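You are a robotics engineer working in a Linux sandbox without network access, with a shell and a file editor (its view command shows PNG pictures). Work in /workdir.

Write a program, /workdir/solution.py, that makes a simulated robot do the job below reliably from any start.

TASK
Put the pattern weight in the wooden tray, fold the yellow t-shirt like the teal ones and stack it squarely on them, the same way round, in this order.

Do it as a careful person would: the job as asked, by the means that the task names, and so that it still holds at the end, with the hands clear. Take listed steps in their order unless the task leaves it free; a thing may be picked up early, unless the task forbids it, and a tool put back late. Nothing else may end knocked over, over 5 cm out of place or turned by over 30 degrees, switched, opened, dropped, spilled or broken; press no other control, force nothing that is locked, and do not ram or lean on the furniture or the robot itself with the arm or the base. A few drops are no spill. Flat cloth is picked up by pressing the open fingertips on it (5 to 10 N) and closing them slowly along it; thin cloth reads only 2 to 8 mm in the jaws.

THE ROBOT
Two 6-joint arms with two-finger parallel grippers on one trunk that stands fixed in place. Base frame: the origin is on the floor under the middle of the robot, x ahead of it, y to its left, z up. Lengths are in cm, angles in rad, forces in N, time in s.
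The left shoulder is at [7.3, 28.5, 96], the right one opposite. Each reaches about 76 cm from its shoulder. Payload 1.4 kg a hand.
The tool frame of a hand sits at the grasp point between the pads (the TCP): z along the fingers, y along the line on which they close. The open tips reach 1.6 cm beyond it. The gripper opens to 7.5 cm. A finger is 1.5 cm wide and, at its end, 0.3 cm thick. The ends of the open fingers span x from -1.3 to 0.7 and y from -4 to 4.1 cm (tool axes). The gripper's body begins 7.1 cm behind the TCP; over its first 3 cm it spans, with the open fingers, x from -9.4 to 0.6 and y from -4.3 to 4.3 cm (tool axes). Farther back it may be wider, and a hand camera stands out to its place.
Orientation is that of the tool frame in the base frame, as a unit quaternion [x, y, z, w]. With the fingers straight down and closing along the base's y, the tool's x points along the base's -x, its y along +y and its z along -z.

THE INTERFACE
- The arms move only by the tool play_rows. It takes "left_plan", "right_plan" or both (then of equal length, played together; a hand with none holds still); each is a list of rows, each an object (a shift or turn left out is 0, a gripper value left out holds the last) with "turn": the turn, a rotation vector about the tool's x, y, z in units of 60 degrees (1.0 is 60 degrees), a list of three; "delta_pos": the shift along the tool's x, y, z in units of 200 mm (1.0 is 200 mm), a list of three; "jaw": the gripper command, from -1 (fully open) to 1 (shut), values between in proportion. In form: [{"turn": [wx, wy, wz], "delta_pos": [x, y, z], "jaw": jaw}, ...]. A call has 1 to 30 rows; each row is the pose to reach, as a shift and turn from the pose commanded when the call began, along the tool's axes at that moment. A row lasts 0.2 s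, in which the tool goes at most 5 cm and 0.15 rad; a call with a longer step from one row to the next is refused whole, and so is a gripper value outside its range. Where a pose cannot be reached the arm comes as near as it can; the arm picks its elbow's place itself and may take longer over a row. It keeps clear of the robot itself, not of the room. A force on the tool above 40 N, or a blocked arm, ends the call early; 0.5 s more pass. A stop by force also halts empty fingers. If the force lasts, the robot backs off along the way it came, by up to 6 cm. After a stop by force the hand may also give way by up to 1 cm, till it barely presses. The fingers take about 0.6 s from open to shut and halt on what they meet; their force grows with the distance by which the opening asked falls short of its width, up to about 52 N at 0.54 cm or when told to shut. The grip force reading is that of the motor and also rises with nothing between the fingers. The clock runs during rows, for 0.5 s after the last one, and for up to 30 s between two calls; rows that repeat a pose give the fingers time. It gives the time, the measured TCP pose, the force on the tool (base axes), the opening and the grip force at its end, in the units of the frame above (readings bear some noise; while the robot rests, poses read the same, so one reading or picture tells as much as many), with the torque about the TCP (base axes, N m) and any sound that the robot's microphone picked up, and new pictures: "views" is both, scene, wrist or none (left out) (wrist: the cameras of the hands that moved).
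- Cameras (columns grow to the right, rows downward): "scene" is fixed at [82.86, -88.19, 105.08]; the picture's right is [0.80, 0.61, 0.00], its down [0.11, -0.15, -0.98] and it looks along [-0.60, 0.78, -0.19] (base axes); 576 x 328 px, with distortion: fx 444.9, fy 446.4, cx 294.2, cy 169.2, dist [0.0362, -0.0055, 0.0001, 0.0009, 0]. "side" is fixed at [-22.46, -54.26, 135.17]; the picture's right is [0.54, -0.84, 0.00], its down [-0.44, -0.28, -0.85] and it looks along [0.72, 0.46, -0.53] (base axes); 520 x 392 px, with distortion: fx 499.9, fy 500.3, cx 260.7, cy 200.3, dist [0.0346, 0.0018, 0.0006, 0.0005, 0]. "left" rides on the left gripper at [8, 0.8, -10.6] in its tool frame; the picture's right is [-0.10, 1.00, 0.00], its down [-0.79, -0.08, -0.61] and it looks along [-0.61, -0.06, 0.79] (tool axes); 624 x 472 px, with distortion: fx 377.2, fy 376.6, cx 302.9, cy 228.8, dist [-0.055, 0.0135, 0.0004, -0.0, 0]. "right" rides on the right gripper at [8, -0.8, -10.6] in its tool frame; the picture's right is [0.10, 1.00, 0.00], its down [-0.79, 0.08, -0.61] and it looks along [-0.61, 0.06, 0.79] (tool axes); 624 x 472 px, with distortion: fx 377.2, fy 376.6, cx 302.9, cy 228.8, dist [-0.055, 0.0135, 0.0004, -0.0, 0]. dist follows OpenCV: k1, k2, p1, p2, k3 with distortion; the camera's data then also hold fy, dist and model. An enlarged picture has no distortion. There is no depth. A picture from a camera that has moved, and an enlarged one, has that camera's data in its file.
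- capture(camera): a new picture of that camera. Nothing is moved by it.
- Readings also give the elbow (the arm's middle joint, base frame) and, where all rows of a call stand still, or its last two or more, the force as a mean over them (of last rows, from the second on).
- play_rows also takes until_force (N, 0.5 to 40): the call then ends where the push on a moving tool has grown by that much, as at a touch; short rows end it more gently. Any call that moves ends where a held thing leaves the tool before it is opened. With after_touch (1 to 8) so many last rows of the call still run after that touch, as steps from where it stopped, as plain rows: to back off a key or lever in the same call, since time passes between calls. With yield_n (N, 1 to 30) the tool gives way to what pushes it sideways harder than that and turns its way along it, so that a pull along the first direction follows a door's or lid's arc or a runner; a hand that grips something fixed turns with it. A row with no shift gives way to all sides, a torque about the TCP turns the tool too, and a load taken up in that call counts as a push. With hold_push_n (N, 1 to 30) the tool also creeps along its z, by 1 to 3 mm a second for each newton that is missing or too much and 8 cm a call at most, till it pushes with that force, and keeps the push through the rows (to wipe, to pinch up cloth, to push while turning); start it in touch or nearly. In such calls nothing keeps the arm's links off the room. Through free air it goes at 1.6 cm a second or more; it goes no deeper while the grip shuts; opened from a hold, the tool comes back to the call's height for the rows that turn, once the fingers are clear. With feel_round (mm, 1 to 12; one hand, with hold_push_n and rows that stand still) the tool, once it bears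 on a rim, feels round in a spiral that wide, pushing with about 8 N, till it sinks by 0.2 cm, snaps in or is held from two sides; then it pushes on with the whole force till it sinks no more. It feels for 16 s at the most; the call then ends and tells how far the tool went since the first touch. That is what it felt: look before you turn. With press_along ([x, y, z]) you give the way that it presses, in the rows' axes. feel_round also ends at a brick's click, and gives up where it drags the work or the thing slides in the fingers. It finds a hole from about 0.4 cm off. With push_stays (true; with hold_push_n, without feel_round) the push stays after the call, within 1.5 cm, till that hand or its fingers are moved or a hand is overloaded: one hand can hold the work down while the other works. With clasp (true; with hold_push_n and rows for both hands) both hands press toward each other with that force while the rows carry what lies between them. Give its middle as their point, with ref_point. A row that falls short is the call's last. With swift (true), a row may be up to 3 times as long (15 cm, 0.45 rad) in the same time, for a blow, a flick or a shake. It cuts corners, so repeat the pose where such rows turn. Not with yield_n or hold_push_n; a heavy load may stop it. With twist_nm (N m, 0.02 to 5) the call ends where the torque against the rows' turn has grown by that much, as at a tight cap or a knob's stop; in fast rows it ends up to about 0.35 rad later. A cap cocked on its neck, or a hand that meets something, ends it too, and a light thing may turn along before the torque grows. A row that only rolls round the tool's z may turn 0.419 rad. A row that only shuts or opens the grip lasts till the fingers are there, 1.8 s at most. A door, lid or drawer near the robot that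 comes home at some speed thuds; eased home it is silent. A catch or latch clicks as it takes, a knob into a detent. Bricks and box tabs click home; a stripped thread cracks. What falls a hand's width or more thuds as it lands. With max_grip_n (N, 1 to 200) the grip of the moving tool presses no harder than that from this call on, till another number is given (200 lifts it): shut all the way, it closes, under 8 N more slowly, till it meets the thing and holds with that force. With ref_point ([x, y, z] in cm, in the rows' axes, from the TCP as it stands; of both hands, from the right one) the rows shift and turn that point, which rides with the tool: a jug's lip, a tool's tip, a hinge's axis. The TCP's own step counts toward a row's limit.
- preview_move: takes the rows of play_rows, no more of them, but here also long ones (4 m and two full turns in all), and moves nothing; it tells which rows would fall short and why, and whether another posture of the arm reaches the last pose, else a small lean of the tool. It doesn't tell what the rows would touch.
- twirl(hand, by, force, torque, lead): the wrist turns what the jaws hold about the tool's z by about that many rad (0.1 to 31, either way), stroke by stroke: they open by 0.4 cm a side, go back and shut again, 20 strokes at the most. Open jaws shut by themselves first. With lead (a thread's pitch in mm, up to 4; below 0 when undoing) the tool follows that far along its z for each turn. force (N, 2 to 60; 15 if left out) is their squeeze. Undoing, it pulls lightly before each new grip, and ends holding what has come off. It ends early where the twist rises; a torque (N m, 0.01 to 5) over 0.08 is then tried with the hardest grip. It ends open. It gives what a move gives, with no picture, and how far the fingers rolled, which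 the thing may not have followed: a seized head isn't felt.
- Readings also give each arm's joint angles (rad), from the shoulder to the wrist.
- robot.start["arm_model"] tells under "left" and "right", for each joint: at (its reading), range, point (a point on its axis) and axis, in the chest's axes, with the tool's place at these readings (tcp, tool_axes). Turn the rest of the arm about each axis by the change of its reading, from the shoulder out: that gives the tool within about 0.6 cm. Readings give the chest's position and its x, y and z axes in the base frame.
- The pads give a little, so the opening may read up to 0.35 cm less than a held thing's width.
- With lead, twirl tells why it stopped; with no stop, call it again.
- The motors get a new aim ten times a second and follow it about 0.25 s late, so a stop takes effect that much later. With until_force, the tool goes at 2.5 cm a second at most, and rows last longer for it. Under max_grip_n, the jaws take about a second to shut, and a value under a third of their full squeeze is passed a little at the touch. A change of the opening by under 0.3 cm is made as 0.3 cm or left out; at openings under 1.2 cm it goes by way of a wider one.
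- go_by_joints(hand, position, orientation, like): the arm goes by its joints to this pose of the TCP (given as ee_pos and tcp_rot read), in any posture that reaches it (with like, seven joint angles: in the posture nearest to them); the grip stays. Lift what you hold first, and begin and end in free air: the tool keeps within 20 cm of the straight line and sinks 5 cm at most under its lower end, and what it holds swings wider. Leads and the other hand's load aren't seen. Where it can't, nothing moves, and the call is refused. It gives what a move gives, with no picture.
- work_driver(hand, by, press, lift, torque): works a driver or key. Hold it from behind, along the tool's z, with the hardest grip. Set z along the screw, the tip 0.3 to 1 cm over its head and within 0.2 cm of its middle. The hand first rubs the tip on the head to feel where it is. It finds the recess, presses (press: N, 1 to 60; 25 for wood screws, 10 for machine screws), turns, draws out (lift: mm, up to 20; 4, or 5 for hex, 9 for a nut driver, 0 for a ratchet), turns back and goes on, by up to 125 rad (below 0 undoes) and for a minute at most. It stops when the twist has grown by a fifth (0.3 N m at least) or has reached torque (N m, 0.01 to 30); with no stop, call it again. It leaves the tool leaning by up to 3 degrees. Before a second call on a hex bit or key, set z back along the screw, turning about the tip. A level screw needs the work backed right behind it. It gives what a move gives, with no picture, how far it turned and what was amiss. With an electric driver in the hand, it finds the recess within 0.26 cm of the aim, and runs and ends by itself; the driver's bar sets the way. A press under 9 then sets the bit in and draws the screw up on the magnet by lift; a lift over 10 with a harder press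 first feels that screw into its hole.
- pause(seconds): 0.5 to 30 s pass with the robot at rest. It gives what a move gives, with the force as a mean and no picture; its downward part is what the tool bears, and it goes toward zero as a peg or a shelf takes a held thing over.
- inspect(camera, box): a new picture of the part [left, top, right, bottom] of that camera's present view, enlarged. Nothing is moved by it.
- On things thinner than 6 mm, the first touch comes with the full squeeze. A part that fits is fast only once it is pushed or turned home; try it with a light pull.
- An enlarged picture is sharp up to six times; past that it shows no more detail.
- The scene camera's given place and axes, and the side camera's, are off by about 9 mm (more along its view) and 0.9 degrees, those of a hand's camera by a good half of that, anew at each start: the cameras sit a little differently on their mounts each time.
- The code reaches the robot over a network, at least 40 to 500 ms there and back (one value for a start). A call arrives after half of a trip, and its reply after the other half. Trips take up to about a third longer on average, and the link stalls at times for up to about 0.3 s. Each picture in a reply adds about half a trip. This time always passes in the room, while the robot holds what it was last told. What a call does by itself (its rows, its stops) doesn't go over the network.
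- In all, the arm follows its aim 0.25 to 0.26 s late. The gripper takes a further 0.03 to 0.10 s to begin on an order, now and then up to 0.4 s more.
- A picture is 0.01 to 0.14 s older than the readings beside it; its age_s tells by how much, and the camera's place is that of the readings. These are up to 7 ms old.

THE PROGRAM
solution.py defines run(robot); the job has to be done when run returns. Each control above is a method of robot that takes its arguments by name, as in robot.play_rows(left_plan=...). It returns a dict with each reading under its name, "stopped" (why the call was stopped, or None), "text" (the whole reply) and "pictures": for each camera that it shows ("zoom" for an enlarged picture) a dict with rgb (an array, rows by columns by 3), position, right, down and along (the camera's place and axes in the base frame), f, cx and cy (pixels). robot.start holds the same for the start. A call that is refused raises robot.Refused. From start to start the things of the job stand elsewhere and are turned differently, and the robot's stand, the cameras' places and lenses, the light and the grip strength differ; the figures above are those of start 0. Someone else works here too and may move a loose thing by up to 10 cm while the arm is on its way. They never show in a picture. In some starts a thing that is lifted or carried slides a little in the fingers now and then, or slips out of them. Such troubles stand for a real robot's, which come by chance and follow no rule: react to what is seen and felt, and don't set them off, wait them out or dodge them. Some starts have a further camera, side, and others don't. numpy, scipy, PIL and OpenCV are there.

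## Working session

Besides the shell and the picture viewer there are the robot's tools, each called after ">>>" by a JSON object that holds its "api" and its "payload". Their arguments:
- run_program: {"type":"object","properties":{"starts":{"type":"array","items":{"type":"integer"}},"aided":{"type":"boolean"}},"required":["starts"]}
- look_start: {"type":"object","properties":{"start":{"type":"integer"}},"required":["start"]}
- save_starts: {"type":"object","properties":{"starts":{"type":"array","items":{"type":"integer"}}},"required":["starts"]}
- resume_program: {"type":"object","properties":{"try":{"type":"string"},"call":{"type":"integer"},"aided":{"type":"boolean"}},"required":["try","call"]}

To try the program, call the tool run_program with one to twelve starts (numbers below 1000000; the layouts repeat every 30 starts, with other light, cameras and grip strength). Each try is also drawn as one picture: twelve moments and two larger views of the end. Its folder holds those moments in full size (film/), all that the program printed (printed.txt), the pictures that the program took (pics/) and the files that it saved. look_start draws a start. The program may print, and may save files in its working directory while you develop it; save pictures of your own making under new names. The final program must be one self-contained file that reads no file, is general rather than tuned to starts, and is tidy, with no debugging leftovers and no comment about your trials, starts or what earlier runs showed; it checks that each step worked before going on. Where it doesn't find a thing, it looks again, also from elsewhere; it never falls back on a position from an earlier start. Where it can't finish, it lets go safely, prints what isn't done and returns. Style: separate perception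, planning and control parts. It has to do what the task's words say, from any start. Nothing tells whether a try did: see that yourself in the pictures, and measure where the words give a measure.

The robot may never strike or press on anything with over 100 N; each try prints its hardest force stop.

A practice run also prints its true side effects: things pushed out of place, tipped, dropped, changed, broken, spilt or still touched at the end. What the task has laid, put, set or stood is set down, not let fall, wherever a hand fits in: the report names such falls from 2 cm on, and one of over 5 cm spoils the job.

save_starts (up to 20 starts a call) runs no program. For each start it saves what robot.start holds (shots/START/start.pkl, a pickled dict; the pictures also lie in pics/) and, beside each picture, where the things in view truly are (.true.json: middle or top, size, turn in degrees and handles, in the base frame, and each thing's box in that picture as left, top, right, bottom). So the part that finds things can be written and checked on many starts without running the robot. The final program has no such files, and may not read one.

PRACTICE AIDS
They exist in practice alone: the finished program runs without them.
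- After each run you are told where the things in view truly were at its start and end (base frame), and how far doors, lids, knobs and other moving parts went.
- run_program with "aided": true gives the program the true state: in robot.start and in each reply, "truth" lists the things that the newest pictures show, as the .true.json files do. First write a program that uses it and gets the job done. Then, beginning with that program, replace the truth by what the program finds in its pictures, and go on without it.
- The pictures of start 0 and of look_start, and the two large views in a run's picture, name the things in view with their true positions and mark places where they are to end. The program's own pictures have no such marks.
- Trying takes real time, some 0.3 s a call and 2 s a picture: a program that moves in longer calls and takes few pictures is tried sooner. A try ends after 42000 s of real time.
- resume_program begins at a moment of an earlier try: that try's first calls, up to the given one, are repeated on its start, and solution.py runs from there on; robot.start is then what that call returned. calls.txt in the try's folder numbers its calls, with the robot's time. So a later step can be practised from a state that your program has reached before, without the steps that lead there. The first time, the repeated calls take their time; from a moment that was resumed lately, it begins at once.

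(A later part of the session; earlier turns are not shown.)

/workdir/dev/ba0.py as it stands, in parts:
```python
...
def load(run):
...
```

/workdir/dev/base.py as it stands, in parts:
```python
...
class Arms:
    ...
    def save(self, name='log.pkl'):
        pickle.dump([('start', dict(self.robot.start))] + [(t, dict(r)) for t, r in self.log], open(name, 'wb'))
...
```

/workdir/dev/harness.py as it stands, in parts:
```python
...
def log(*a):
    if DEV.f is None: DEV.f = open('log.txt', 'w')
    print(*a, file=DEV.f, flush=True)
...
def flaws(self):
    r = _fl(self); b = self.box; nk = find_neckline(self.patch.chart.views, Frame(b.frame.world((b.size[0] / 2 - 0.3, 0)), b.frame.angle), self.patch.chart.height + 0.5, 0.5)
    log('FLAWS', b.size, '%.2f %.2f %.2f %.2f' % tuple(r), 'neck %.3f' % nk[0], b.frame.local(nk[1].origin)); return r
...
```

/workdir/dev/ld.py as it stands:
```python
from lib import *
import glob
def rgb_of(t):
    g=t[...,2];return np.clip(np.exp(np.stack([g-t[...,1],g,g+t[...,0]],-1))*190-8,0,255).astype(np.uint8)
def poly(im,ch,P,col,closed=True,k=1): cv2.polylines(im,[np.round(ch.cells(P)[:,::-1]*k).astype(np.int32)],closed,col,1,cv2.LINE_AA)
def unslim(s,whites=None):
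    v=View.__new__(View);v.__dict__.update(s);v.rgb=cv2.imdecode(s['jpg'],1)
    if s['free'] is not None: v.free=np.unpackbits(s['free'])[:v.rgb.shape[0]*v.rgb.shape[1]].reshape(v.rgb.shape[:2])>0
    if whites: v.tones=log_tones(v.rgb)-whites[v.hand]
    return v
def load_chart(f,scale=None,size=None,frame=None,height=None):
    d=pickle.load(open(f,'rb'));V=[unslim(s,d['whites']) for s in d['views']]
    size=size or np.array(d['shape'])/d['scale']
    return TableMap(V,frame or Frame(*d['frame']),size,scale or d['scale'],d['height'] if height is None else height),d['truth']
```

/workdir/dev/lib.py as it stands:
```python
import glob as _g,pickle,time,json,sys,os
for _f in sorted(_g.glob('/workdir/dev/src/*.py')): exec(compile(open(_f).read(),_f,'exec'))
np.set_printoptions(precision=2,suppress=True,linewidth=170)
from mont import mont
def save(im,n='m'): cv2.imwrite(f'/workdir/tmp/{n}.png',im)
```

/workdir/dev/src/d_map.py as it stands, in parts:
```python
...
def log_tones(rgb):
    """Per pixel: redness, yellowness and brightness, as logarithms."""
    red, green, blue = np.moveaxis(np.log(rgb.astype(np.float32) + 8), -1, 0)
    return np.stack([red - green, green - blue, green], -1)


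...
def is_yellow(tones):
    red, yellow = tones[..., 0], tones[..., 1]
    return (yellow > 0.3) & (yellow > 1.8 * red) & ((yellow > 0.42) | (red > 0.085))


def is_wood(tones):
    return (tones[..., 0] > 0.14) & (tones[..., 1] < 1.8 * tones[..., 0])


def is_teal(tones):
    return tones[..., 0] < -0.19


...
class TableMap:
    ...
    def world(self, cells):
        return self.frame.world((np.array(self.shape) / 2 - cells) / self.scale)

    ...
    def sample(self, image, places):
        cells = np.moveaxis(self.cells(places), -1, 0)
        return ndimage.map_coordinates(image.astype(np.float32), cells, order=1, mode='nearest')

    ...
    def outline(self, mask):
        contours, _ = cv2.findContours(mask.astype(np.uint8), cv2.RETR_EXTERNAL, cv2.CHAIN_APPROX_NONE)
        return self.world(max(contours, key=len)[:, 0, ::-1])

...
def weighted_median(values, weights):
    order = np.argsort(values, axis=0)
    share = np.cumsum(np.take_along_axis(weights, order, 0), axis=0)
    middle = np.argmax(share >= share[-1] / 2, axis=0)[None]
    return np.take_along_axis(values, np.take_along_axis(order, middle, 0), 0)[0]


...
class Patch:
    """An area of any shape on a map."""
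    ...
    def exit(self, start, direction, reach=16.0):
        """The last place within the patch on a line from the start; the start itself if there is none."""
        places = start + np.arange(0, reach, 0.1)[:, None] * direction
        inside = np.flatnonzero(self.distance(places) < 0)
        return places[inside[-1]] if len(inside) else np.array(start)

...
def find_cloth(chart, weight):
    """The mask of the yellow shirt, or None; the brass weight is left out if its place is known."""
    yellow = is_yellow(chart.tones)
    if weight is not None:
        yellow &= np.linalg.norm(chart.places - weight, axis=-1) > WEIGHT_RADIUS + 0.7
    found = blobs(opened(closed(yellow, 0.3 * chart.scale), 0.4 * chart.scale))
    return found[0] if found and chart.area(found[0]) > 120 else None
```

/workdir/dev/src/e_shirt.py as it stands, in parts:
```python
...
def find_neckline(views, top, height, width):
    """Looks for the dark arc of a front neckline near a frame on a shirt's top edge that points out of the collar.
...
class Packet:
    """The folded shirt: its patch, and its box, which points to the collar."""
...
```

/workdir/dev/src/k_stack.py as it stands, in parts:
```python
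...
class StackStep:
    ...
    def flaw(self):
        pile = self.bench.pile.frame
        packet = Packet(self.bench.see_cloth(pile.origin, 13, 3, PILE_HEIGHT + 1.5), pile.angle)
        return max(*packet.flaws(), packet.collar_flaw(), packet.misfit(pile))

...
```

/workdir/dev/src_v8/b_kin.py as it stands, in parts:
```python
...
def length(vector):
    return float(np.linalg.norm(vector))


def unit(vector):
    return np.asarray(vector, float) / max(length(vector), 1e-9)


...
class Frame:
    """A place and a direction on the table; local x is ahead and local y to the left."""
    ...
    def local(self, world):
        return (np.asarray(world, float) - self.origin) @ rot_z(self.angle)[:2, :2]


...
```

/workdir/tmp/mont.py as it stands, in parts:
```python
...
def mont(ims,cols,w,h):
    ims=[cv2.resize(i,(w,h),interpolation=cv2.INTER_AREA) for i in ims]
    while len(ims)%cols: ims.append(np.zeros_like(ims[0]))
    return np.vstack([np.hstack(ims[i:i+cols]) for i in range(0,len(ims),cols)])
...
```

View /workdir/tmp/m.png

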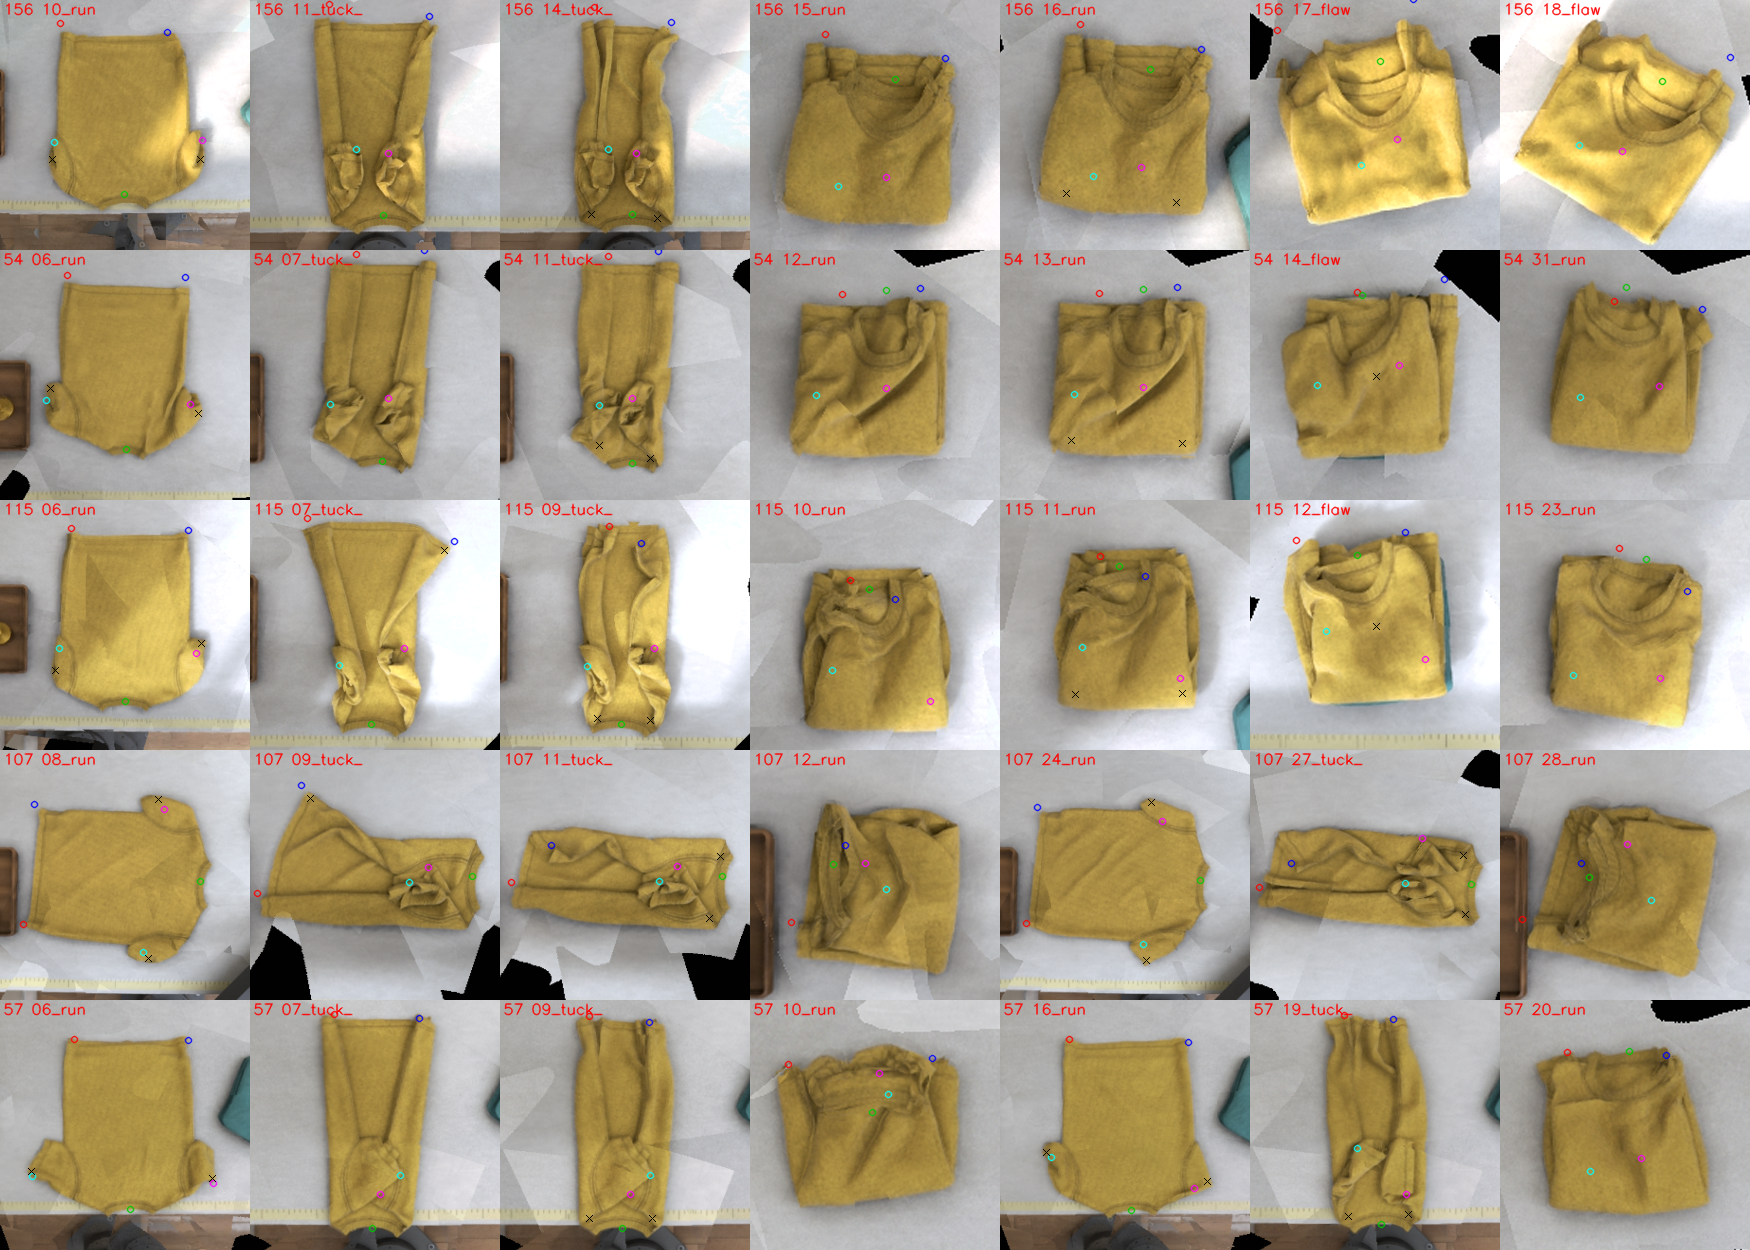

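```bash
cd /workdir/dev; cat > t40.py <<'E'
from ld import *
import re
def shade(ch,places):
    S,W=[],[]
    for layer,weight in zip(ch.layers,ch.weights):
        f,c=(ndimage.gaussian_filter(layer[...,2],w*ch.scale) for w in (0.25,0.9))
        S.append(np.abs(ch.sample(f-c,places)));W.append(ch.sample(weight*ndimage.minimum_filter(weight>0,4*ch.scale),places))
    return weighted_median(np.array(S),np.array(W))
for run in sys.argv[1:]:
  for d in sorted(glob.glob(f'../runs/{run}_start*')):
    for f in sorted(glob.glob(d+'/ch*flaw.pkl')):
        ch,T=load_chart(f);a=0
        for l in open(d+'/log.txt'):
            if l.startswith('PILE'): a=math.radians(float(l.split(']')[1].split()[0]))
            if l.startswith('CHART') and f.split('/')[-1][:-4] in l: break
        if 'yellow t-shirt' not in T: continue
        y=T['yellow t-shirt'];t=T['folded teal t-shirt'];F=Frame(np.array(t['centre'][:2]),math.radians(t['yaw']+90))
        P=Packet(Patch(ch,find_cloth(ch,None)),a);b=P.box
        g=np.array(list(itertools.product(np.arange(-7,1,0.25),np.arange(-6,6.1,0.25))));s=shade(ch,b.frame.world(g))
        nk=find_neckline(ch.views,Frame(b.frame.world((b.size[0]/2-0.3,0)),b.frame.angle),ch.height+0.5,0.5)
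        C=F.local(np.array(y['corners'])[:,:2])
        print(d[8:],f[-13:-9],'top %.1f'%(y['top_z']-78),'open',y['lies_open'],'neck',F.local(y['neck'][:2]).round(1),'z%.1f'%(y['neck'][2]-78),'x',C[:,0].min().round(1),C[:,0].max().round(1),'y',C[:,1].min().round(1),C[:,1].max().round(1),'| size',b.size.round(1),'j%.1f'%(P.flaws()[3]*2.2),'cr %.2f'%(s>0.05).mean(),'n%.3f'%nk[0],(b.frame.local(nk[1].origin)-(b.size[0]/2,0)).round(1))
E
python3 t40.py 037 038 039 044 2>&1 | cut -c1-200
```

```text
039_start36 ch13 top 3.9 open 0.3 neck [7.5 0.9] z0.7 x -8.5 10.5 y -10.0 9.7 | size [18.6 19.3] j0.8 cr 0.10 n0.044 [-1.3  0.8]
039_start36 ch14 top 3.8 open 0.31 neck [7.6 0.8] z0.7 x -8.6 10.2 y -9.7 9.7 | size [18.6 19.6] j0.9 cr 0.12 n0.056 [-1.  1.]
039_start48 ch21 top 4.2 open 0.27 neck [8.2 1.1] z1.1 x -8.4 8.6 y -10.3 7.9 | size [17.8 17.5] j0.7 cr 0.05 n0.046 [2.2 2.5]
039_start48 ch22 top 4.1 open 0.27 neck [8.2 1.2] z1.0 x -8.5 8.5 y -10.2 8.0 | size [17.8 17.6] j0.8 cr 0.09 n0.046 [2.2 2.3]
039_start61 ch18 top 4.0 open 0.32 neck [ 9.3 -0.9] z1.4 x -7.2 10.7 y -9.4 9.8 | size [18.  20.9] j1.2 cr 0.45 n0.061 [-0.6 -0.3]
039_start62 ch20 top 3.9 open 0.29 neck [7.9 0.6] z2.1 x -8.6 9.9 y -10.2 9.3 | size [18.3 19.5] j1.3 cr 0.16 n0.047 [-0.   0.5]
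039_start62 ch21 top 3.8 open 0.3 neck [8.  0.6] z2.1 x -8.6 10.0 y -10.3 9.5 | size [18.2 19.4] j1.1 cr 0.08 n0.042 [0.4 0.3]
039_start63 ch13 top 4.1 open 0.26 neck [8.9 1.2] z0.7 x -8.2 10.2 y -8.9 8.8 | size [17.8 17.1] j0.5 cr 0.23 n0.060 [0.7 1.5]
039_start63 ch14 top 4.1 open 0.27 neck [8.9 1.1] z0.7 x -8.3 10.2 y -9.0 8.9 | size [17.9 17.1] j0.7 cr 0.18 n0.062 [0.5 1.5]
044_start115 ch12 top 4.9 open 0.27 neck [7.4 1.8] z2.2 x -8.5 9.4 y -8.1 9.7 | size [18.2 17.5] j0.8 cr 0.20 n0.023 [0.7 1.5]
044_start115 ch25 top 4.3 open 0.26 neck [ 8.2 -0.3] z1.3 x -8.5 9.8 y -8.1 7.8 | size [18.  17.3] j0.5 cr 0.28 n0.072 [-0.8 -0. ]
044_start134 ch11 top 4.1 open 0.29 neck [8.7 0.8] z0.2 x -9.2 8.8 y -8.9 9.1 | size [18.3 18.2] j0.9 cr 0.13 n0.041 [1.2 1.2]
044_start134 ch12 top 4.1 open 0.29 neck [8.7 1. ] z0.2 x -9.2 8.8 y -8.9 8.9 | size [18.5 18.3] j0.8 cr 0.07 n0.047 [1.4 0.7]
044_start149 ch11 top 4.0 open 0.27 neck [ 8.4 -0.5] z1.2 x -8.7 9.7 y -7.3 9.5 | size [18.9 17.7] j1.3 cr 0.27 n0.065 [-0.8 -0.7]
044_start149 ch12 top 4.0 open 0.28 neck [ 8.4 -0.6] z1.1 x -8.8 9.7 y -7.4 9.4 | size [18.9 17.8] j1.1 cr 0.10 n0.059 [-0.8 -0.8]
044_start156 ch17 top 3.6 open 0.34 neck [ 4.8 -1.6] z0.9 x -10.0 10.8 y -9.1 9.7 | size [19.9 19.7] j1.5 cr 0.32 n0.040 [-2.6 -0.2]
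044_start156 ch18 top 3.6 open 0.35 neck [ 4.8 -1.4] z0.9 x -10.0 10.9 y -8.9 9.9 | size [20.2 19.7] j1.6 cr 0.33 n0.029 [ 0.7 -0.7]
044_start34 ch16 top 3.7 open 0.3 neck [6.2 3.2] z2.5 x -10.1 8.8 y -9.0 9.8 | size [18.9 19.2] j1.1 cr 0.01 n0.050 [-0.8  2. ]
044_start34 ch17 top 3.7 open 0.3 neck [6.2 3.3] z2.5 x -10.3 8.7 y -8.9 9.9 | size [19.4 19.2] j1.7 cr 0.01 n0.051 [-1.8  1. ]
044_start50 ch12 top 4.7 open 0.26 neck [ 7.4 -0.9] z1.8 x -8.9 9.8 y -8.9 7.5 | size [18.8 16. ] j0.9 cr 0.26 n0.070 [-1.6 -0.3]
044_start50 ch13 top 4.7 open 0.26 neck [ 7.4 -0.8] z1.8 x -9.0 9.8 y -8.9 7.6 | size [19.2 15.8] j1.0 cr 0.21 n0.072 [-1.6 -0.2]
044_start54 ch14 top 4.8 open 0.28 neck [7.2 1.2] z1.1 x -9.2 9.0 y -9.9 8.3 | size [17.7 19.6] j0.7 cr 0.21 n0.022 [-0.3  2. ]
044_start57 ch22 top 4.0 open 0.29 neck [ 8.  -1.4] z0.9 x -8.7 9.8 y -10.4 8.6 | size [18.2 18.3] j0.5 cr 0.06 n0.062 [-0.  -0.3]
044_start57 ch23 top 4.0 open 0.3 neck [ 8.  -1.6] z0.9 x -8.8 9.8 y -10.5 8.6 | size [18.3 18.3] j0.5 cr 0.06 n0.061 [-0.1 -0.3]
044_start61 ch13 top 3.7 open 0.26 neck [ 7.4 -2.9] z1.7 x -10.7 8.4 y -9.6 7.5 | size [18.3 17.1] j1.3 cr 0.10 n0.072 [ 0.7 -1.5]
044_start61 ch14 top 3.7 open 0.27 neck [ 7.4 -3. ] z1.6 x -10.7 8.4 y -9.6 7.6 | size [18.2 17.2] j1.3 cr 0.08 n0.067 [ 0.7 -1. ]
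044_start83 ch32 top 3.8 open 0.28 neck [7.5 1.1] z0.2 x -9.6 7.2 y -8.4 10.0 | size [18.4 18.1] j1.1 cr 0.09 n0.048 [ 1.7 -0.5]
044_start83 ch33 top 3.8 open 0.29 neck [7.6 1.3] z0.2 x -9.4 7.6 y -8.5 10.2 | size [18.4 18.1] j1.0 cr 0.05 n0.055 [ 1.2 -1. ]
```

```bash
cd /workdir/dev; ls ../runs/044_start120/ch*.png | wc -l; python3 mh.py 044 165 11 120:$(seq -s, 1 18),$(seq -s, 23 37) 83:$(seq -s, 10 27) 107:$(seq -s, 13 24)
```

```text
36Traceback (most recent call last):
  File "/workdir/dev/mh.py", line 7, in <module>
    f=glob.glob(d+'/ch%02d*.pkl'%int(c))[0];n=os.path.basename(f)[:-4]
      ~~~~~~~~~~~~~~~~~~~~~~~~~~~~~~~~~~^^^
IndexError: list index out of range
```

View /workdir/tmp/m.png

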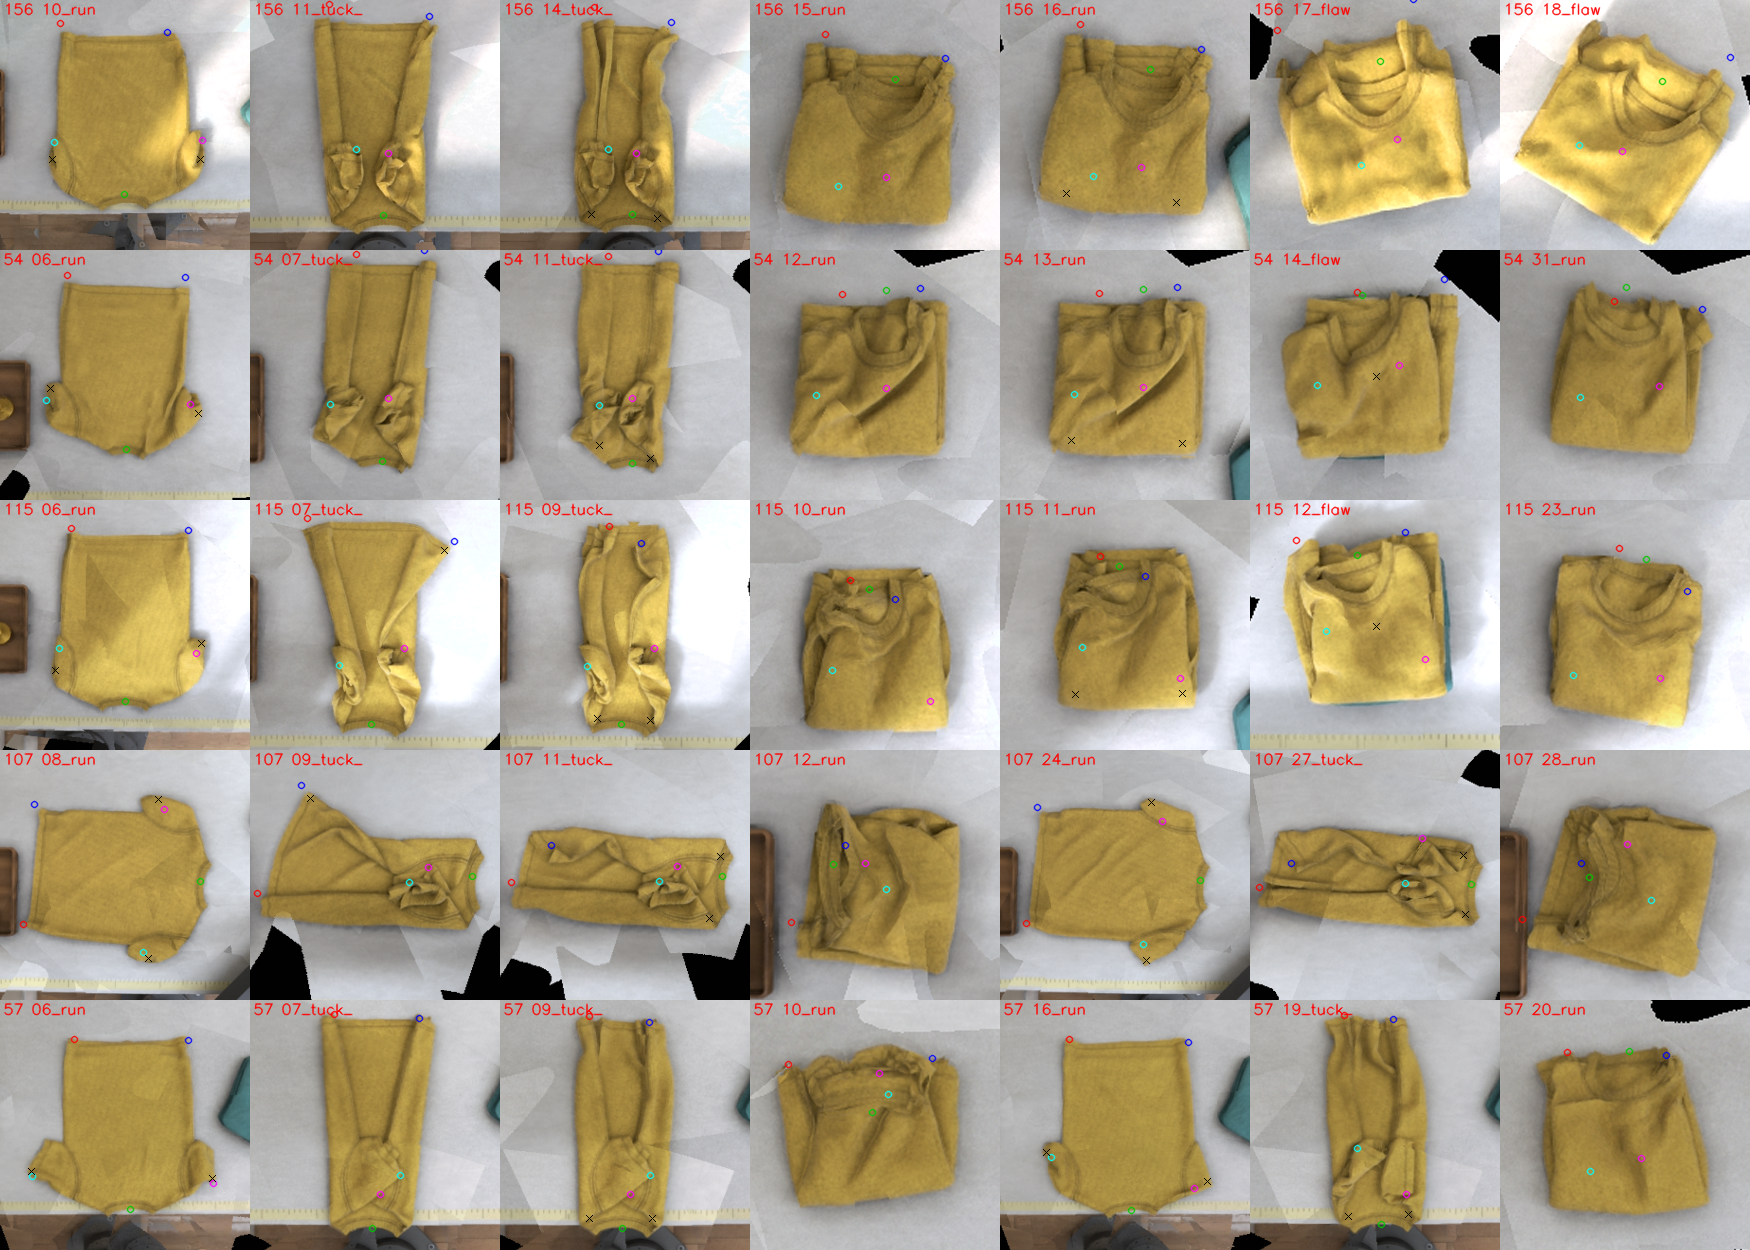

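```bash
cd /workdir/dev; python3 mh.py 044 150 11 120:$(seq -s, 1 18),$(seq -s, 24 36) 83:$(seq -s, 10 27) 107:$(seq -s, 13 24) && grep "^LIE" ../runs/044_start120/log.txt | sed 's/array//g'
```

```text
LIE False [70.7 -9.6] 194 49 0.91 cr 0.047 nk 0.010 [([28.7, 16. ]), ([28.9, 14.7])]
LIE False [70.2 -8.6] 193 64 0.95 cr 0.034 nk 0.001 [([27.1, 18.6]), ([28.8, 17.2])]
LIE False [70.6 -9. ] 192 68 0.95 cr 0.017 nk 0.002 [([27.3, 19.1]), ([27.7, 19. ])]
LIE False [70.2 -8.9] 191 64 0.95 cr 0.010 nk 0.004 [([25.8, 18.7]), ([28.9, 16.5])]
LIE False [ 68.2 -10.2] 189 63 1.0 cr 0.009 nk 0.026 [([22.5, 16.6]), ([25.4, 16.9])]
LIE False [69.4 -9.1] 189 76 0.96 cr 0.019 nk 0.004 [([28.2, 20.6]), ([28. , 17.6])]
LIE False [69.3 -9.3] 190 75 0.96 cr 0.018 nk 0.003 [([28.1, 21.2]), ([25.1, 16. ])]
LIE True [ 68.8 -10.4] 190 65 1.0 cr 0.016 nk 0.017 [([24.8, 17.7]), ([26.9, 17.5])]
LIE False [ 78.9 -22. ] 142 29 0.58 cr 0.101 nk 0.005 [([27.1, 20.6]), ([28.9, 14.6])]
```

View /workdir/tmp/m.png

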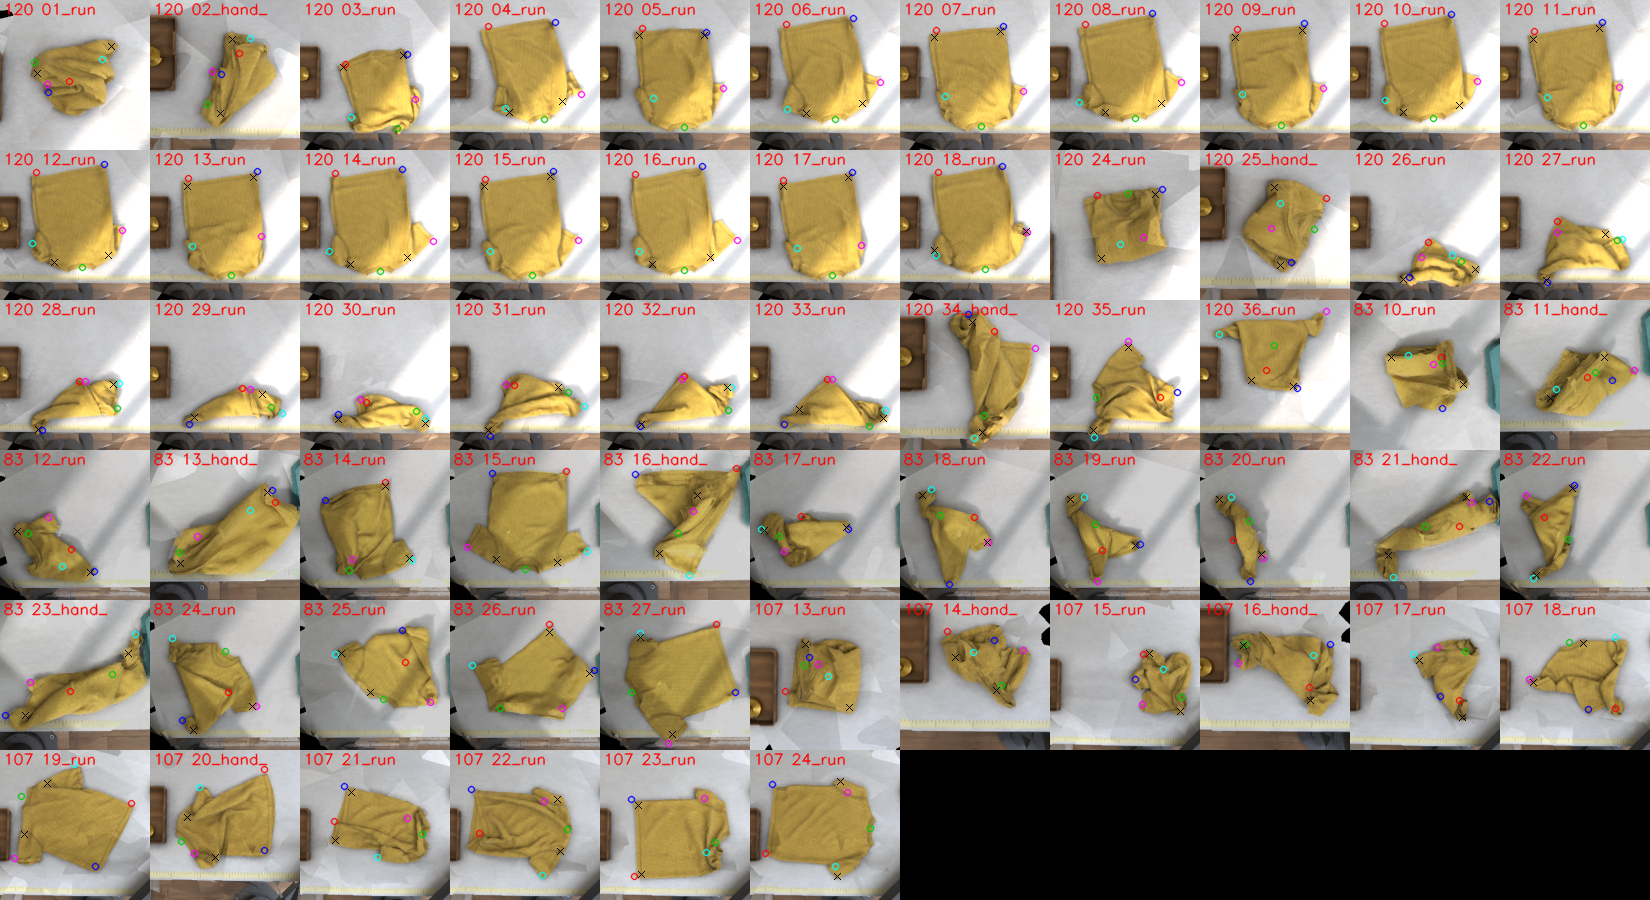

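```bash
cd /workdir/dev; python3 - <<'E'
s=open('ld.py').read()
s=s.replace("    if whites: v.tones=log_tones(v.rgb)-whites[v.hand]\n","    if whites: v.tones=relative_tones(v.rgb,whites[v.hand]) if 'relative_tones' in globals() else (log_tones(v.rgb)-whites[v.hand])*np.where((v.rgb.min(2)>215)[...,None],np.float32([0,0,1]),np.float32(1))\n")
open('ld.py','w').write(s)
E
cat > t41.py <<'E'
from ld import *
ims=[]
for a in sys.argv[1:]:
    k,c=a.split(':');ch,_=load_chart(glob.glob(f'../runs/{k}/ch{c}*.pkl')[0])
    m=find_cloth(ch,None);im=np.ascontiguousarray(rgb_of(ch.tones));poly(im,ch,ch.outline(m),(0,0,255))
    ims+=[im,np.dstack([is_teal(ch.tones),is_yellow(ch.tones),is_wood(ch.tones)]).astype(np.uint8)*200]+[v.rgb[...,::-1] for v in ch.views[:3]]
    for v in ch.views:
        p=v.rgb.reshape(-1,3);q=p[(p[:,0]>248)&(p[:,1]>240)&(p[:,2]<215)]
        if len(q): print(a,len(q),np.percentile(q,[10,50,90],axis=0).astype(int).tolist())
    print(pickle.load(open(glob.glob(f'../runs/{k}/ch{c}*.pkl')[0],'rb'))['whites'])
save(mont([cv2.resize(i,(300,300)) for i in ims],5,300,300,['']*len(ims)))
E
python3 t41.py 044_start120:10 044_start156:17
```

```text
{'left': array([0.01, 0.07, 5.16], dtype=float32), 'right': array([0.05, 0.08, 4.94], dtype=float32)}
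044_start156:17 1 [[255, 241, 166], [255, 241, 166], [255, 241, 166]]
044_start156:17 1 [[255, 241, 205], [255, 241, 205], [255, 241, 205]]
{'left': array([0.06, 0.13, 5.14], dtype=float32), 'right': array([0.08, 0.15, 5.08], dtype=float32)}
```

View /workdir/tmp/m.png

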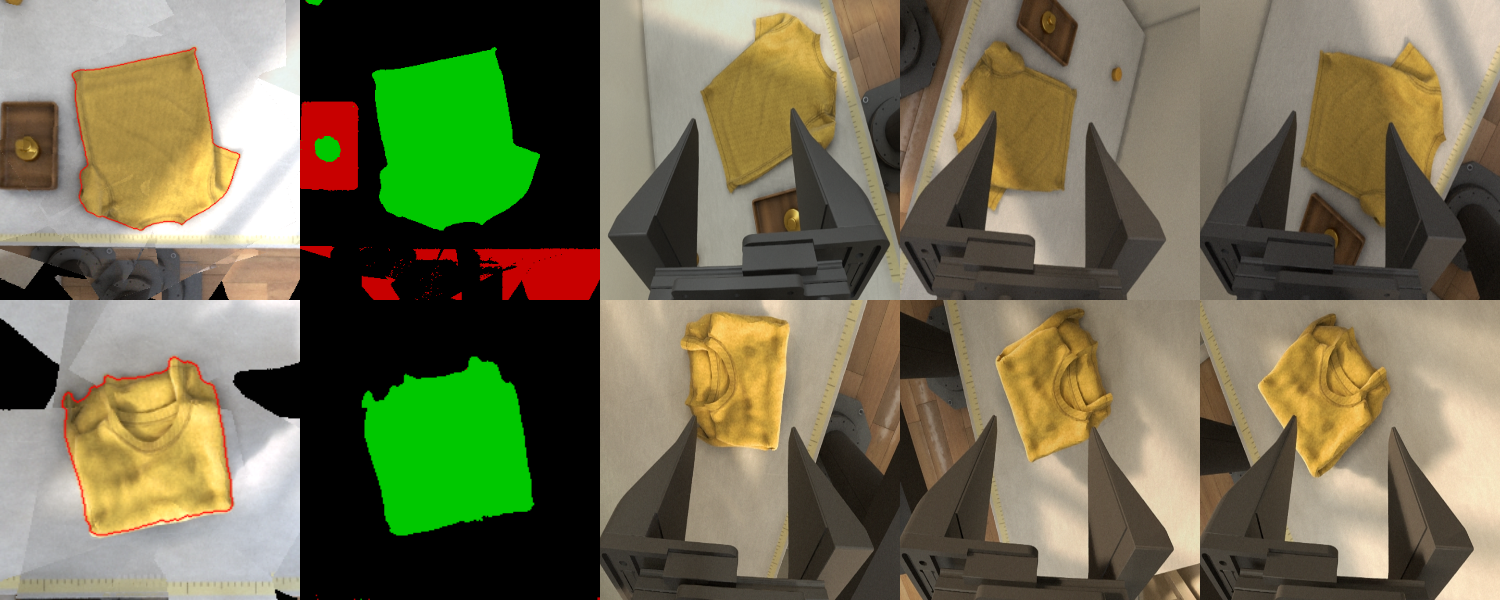

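```bash
cd /workdir/dev; cat > t42.py <<'E'
from ld import *
import re
for run in sys.argv[1:]:
  for d in sorted(glob.glob(f'../runs/{run}_start*')):
    L=open(d+'/log.txt').read().split('\n');c=None;Z={'l':[],'r':[]}
    for l in L:
        for h,p,w in re.findall(r'\|([lr]) \[([^\]]*)\] e\[[^\]]*\] F\[[^\]]*\] w([\d.]+)',l):
            p=np.array(p.split(),float)
            if 'pinch/follow' in l and float(w)>2 and p[2]<2: Z[h].append(p[2])
    for l in L:
        if l.startswith('CHART'): c=l.split()[1]
        if l.startswith('MARK flat'):
            ch,T=load_chart(f'{d}/{c}.pkl');y=T['yellow t-shirt'];C=np.array(y['own_corners'])[:,:2];hem=C[:2].mean(0);n=np.array(y['neck'][:2]);u=unit(n-hem)
            P=Patch(ch,find_cloth(ch,None));m=(hem+n)/2;a,b=P.exit(m,-u,25),P.exit(m,u,25);v=u[::-1]*(1,-1);q=hem+4*u
            print(d[8:],c,'true len %.1f hemw %.1f | seen len %.1f w %.1f'%(length(n-hem),length(C[0]-C[1]),length(a-b),length(P.exit(q,v,20)-P.exit(q,-v,20))),'hem off %.1f neck off %.1f'%((a-hem)@u,(b-n)@u),'felt',*['%.1f'%np.median(z) for z in Z.values()],[x for x in L if x.startswith('misfit')][0][:12]);break
E
python3 t42.py 039 044; sed -n 60,169p src/c_calib.py
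```

```text
039_start36 ch06_run true len 37.4 hemw 25.7 | seen len 36.7 w 26.8 hem off 2.1 neck off 1.4 felt 0.0 0.1 misfit 0.555
039_start48 ch08_run true len 36.7 hemw 25.4 | seen len 35.7 w 26.1 hem off 1.2 neck off 0.3 felt 0.1 0.0 misfit 0.560
039_start53 ch05_run true len 36.5 hemw 24.2 | seen len 37.0 w 26.9 hem off -1.1 neck off -0.7 felt 0.4 0.7 misfit 0.384
039_start57 ch09_run true len 36.5 hemw 25.2 | seen len 36.1 w 25.7 hem off 0.4 neck off 0.1 felt 0.1 0.4 misfit 0.485
039_start61 ch10_run true len 36.7 hemw 24.7 | seen len 36.3 w 27.0 hem off 0.2 neck off -0.1 felt -0.1 -0.1 misfit 0.490
039_start62 ch08_run true len 37.3 hemw 25.8 | seen len 35.7 w 26.4 hem off 2.1 neck off 0.6 felt -0.3 -0.5 misfit 0.512
039_start63 ch08_run true len 36.9 hemw 23.7 | seen len 35.9 w 25.5 hem off 2.0 neck off 0.9 felt 0.1 -0.2 misfit 0.507
044_start107 ch08_run true len 37.2 hemw 26.1 | seen len 36.6 w 26.2 hem off 1.3 neck off 0.7 felt 0.6 0.2 misfit 0.462
044_start115 ch06_run true len 37.3 hemw 25.4 | seen len 36.6 w 26.1 hem off 1.4 neck off 0.8 felt -0.2 -0.2 misfit 0.525
044_start120 ch18_run true len 36.1 hemw 23.3 | seen len 35.5 w 26.4 hem off 0.6 neck off -0.1 felt 0.0 -0.1 misfit 0.676
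044_start134 ch06_run true len 36.5 hemw 27.2 | seen len 36.1 w 27.4 hem off 1.3 neck off 0.8 felt 0.2 0.2 misfit 0.596
044_start149 ch06_run true len 37.7 hemw 26.9 | seen len 37.0 w 27.4 hem off 0.8 neck off 0.2 felt 0.4 0.2 misfit 0.538
044_start156 ch10_run true len 36.2 hemw 23.2 | seen len 35.9 w 25.6 hem off 2.0 neck off 1.7 felt 0.0 0.2 misfit 0.482
044_start34 ch10_run true len 36.3 hemw 27.5 | seen len 36.0 w 26.9 hem off 0.5 neck off 0.3 felt 0.3 0.5 misfit 0.612
044_start50 ch06_run true len 37.3 hemw 27.0 | seen len 36.5 w 27.0 hem off 1.7 neck off 1.0 felt 0.1 -0.4 misfit 0.524
044_start54 ch06_run true len 37.4 hemw 25.5 | seen len 35.9 w 27.0 hem off 2.2 neck off 0.7 felt -0.3 -0.4 misfit 0.674
044_start57 ch06_run true len 36.6 hemw 24.8 | seen len 36.1 w 26.9 hem off 0.5 neck off 0.0 felt 0.1 0.3 misfit 0.467
044_start61 ch06_run true len 36.7 hemw 25.4 | seen len 36.5 w 26.4 hem off 0.0 neck off -0.1 felt 0.1 -0.1 misfit 0.499
044_start83 ch05_run true len 36.3 hemw 26.0 | seen len 35.8 w 26.3 hem off -0.1 neck off -0.7 felt 0.2 0.5 misfit 0.475

    def joints(self, place, axes):
        """The readings at which the tool is truly at this pose, the gears' play aside."""
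        return inverse(self.hand, place - self.shift, axes) - self.offset

    def mount(self, view):
        return view.mount[0] + self.camera_shift, self.camera_turn @ view.mount[1]

    def camera(self, view):
        place, axes = self.tool(view.q, view.way)
        shift, turn = self.mount(view)
        return place + axes @ shift, axes @ turn

    def locate(self, view):
        view.place, view.axes = self.camera(view)
        return view


OPEN_TIPS = np.array([[0.25, -3.88, 1.6], [0.25, 3.88, 1.6]])


def find_gripper(views):
    """The pixels that the open gripper covers in all these views, and those of its two tips."""
    greys = [cv2.cvtColor(view.rgb, cv2.COLOR_RGB2GRAY).astype(np.float32) for view in views]
    usual = np.percentile([grey / np.percentile(grey, 75) for grey in greys], 70, axis=0)
    labels, _ = ndimage.label(ndimage.binary_opening(usual < 0.62))
    mask = np.isin(labels, [label for label in np.unique(labels[-1]) if label])
    middle = int(views[0].lens[0, 2])
    tips = []
    for first, half in ((0, mask[:, :middle]), (middle, mask[:, middle:])):
        top = int(np.argmax(half.sum(1) >= 3))
        tips.append((first + np.nonzero(half[top:top + 3])[1].mean(), top))
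    return mask, np.array(tips)


def match_views(views, grippers):
    """Matching features: the two views' numbers, both rays, and whether it looks like bare table."""
    sift = cv2.SIFT_create(nfeatures=2000, contrastThreshold=0.008)
    features = []
    for view in views:
        free = ~ndimage.binary_dilation(grippers[view.hand], iterations=8)
        keys, marks = sift.detectAndCompute(cv2.cvtColor(view.rgb, cv2.COLOR_RGB2GRAY), free.astype(np.uint8))
        pixels = np.array([key.pt for key in keys]) - 0.25
        colour = cv2.blur(view.rgb, (9, 9))[pixels[:, 1].astype(int), pixels[:, 0].astype(int)] + 8.0
        usual = np.median(view.rgb[free], axis=0) + 8.0
        bare = (np.ptp(np.log(colour / usual), axis=1) < 0.3) & (colour[:, 1] > 0.6 * usual[1])
        features.append((view.rays(pixels), np.sqrt(marks / marks.sum(1, keepdims=True)), bare,
                         view.on_plane(pixels, 1.0).astype(np.float32)))
    rng, found = np.random.default_rng(0), []
    for i, j in itertools.combinations(range(len(views)), 2):
        (rays_a, marks_a, bare_a, spots_a), (rays_b, marks_b, bare_b, spots_b) = features[i], features[j]
        likeness = marks_a @ marks_b.T
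        a, b = np.arange(len(likeness)), likeness.argmax(1)
        best = likeness[a, b]
        likeness[a, b] = 0
        good = (1 - best < 0.64 * (1 - likeness.max(1))) & (np.linalg.norm(spots_a - spots_b[b], axis=1) < 14)
        a, b = a[good], b[good]
        if len(a) < 12:
            continue
        _, inliers = cv2.findEssentialMat(rays_a[a, :2], rays_b[b, :2], np.eye(3), cv2.RANSAC, 0.999, 0.003)
        if inliers is None or inliers.sum() < 10:
            continue
        a, b = a[inliers.ravel() > 0], b[inliers.ravel() > 0]
        bare = bare_a[a] & bare_b[b]
        for group in (np.flatnonzero(bare), np.flatnonzero(~bare)):
            found += [(i, j, rays_a[a[k]], rays_b[b[k]], bare[k]) for k in rng.permutation(group)[:15]]
    return [np.array(column) for column in zip(*found)]


def calibrate(views):
    """Fit both arm models so that the views agree with each other, the table and the fingertips.

    Gives the models, the gripper masks and the typical misfit in pixels.
    """
    own = {hand: [view for view in views if view.hand == hand] for hand in HANDS}
    grippers, tips = {}, {}
    for hand in HANDS:
        grippers[hand], pixels = find_gripper(own[hand])
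        tips[hand] = own[hand][0].rays(pixels)[:, :2]
    first, second, rays_a, rays_b, bare = match_views(views, grippers)
    focal, matches = views[0].lens[0, 0], len(first) + bare.sum()

    def models_of(values):
        return {hand: ArmModel(hand, part) for hand, part in zip(HANDS, np.split(values, 2))}

    def misfits(values):
        models = models_of(values)
        places, axes = map(np.array, zip(*(models[view.hand].camera(view) for view in views)))
        a, b = np.einsum('nij,nj->ni', axes[first], rays_a), np.einsum('nij,nj->ni', axes[second], rays_b)
        base = places[second] - places[first]
        normal_a, normal_b = np.cross(base, a), np.cross(base, b)
        across = (normal_a * b).sum(1) / np.sqrt((normal_a ** 2 + normal_b ** 2).sum(1))
        apart = meet_plane(places[first], a, 0.0) - meet_plane(places[second], b, 0.0)
        along = (apart * base[:, :2]).sum(1) / np.linalg.norm(base[:, :2], axis=1) / 90.0
        fingers = []
        for hand in HANDS:
            shift, turn = models[hand].mount(own[hand][0])
            local = (OPEN_TIPS - shift) @ turn
            fingers.append((local[:, :2] / local[:, 2:] - tips[hand]).ravel())
        return np.concatenate([focal * across, focal * along[bare], focal * np.concatenate(fingers) / 1.5, values])

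    values = np.zeros(2 * len(ArmModel.SPREAD))
    for step in range(16):
        now = misfits(values)
        slopes = np.column_stack([(misfits(values + 1e-3 * e) - now) / 1e-3 for e in np.eye(len(values))])
        scale = max(1.0, 20 * 0.7 ** step)
        weights = np.ones(len(now))
        weights[:matches] = 0.1 / (scale ** 2 + now[:matches] ** 2)
        values -= np.linalg.solve(slopes.T @ (slopes * weights[:, None]), slopes.T @ (weights * now))
    return models_of(values), grippers, float(np.median(np.abs(misfits(values)[:len(first)])))
```

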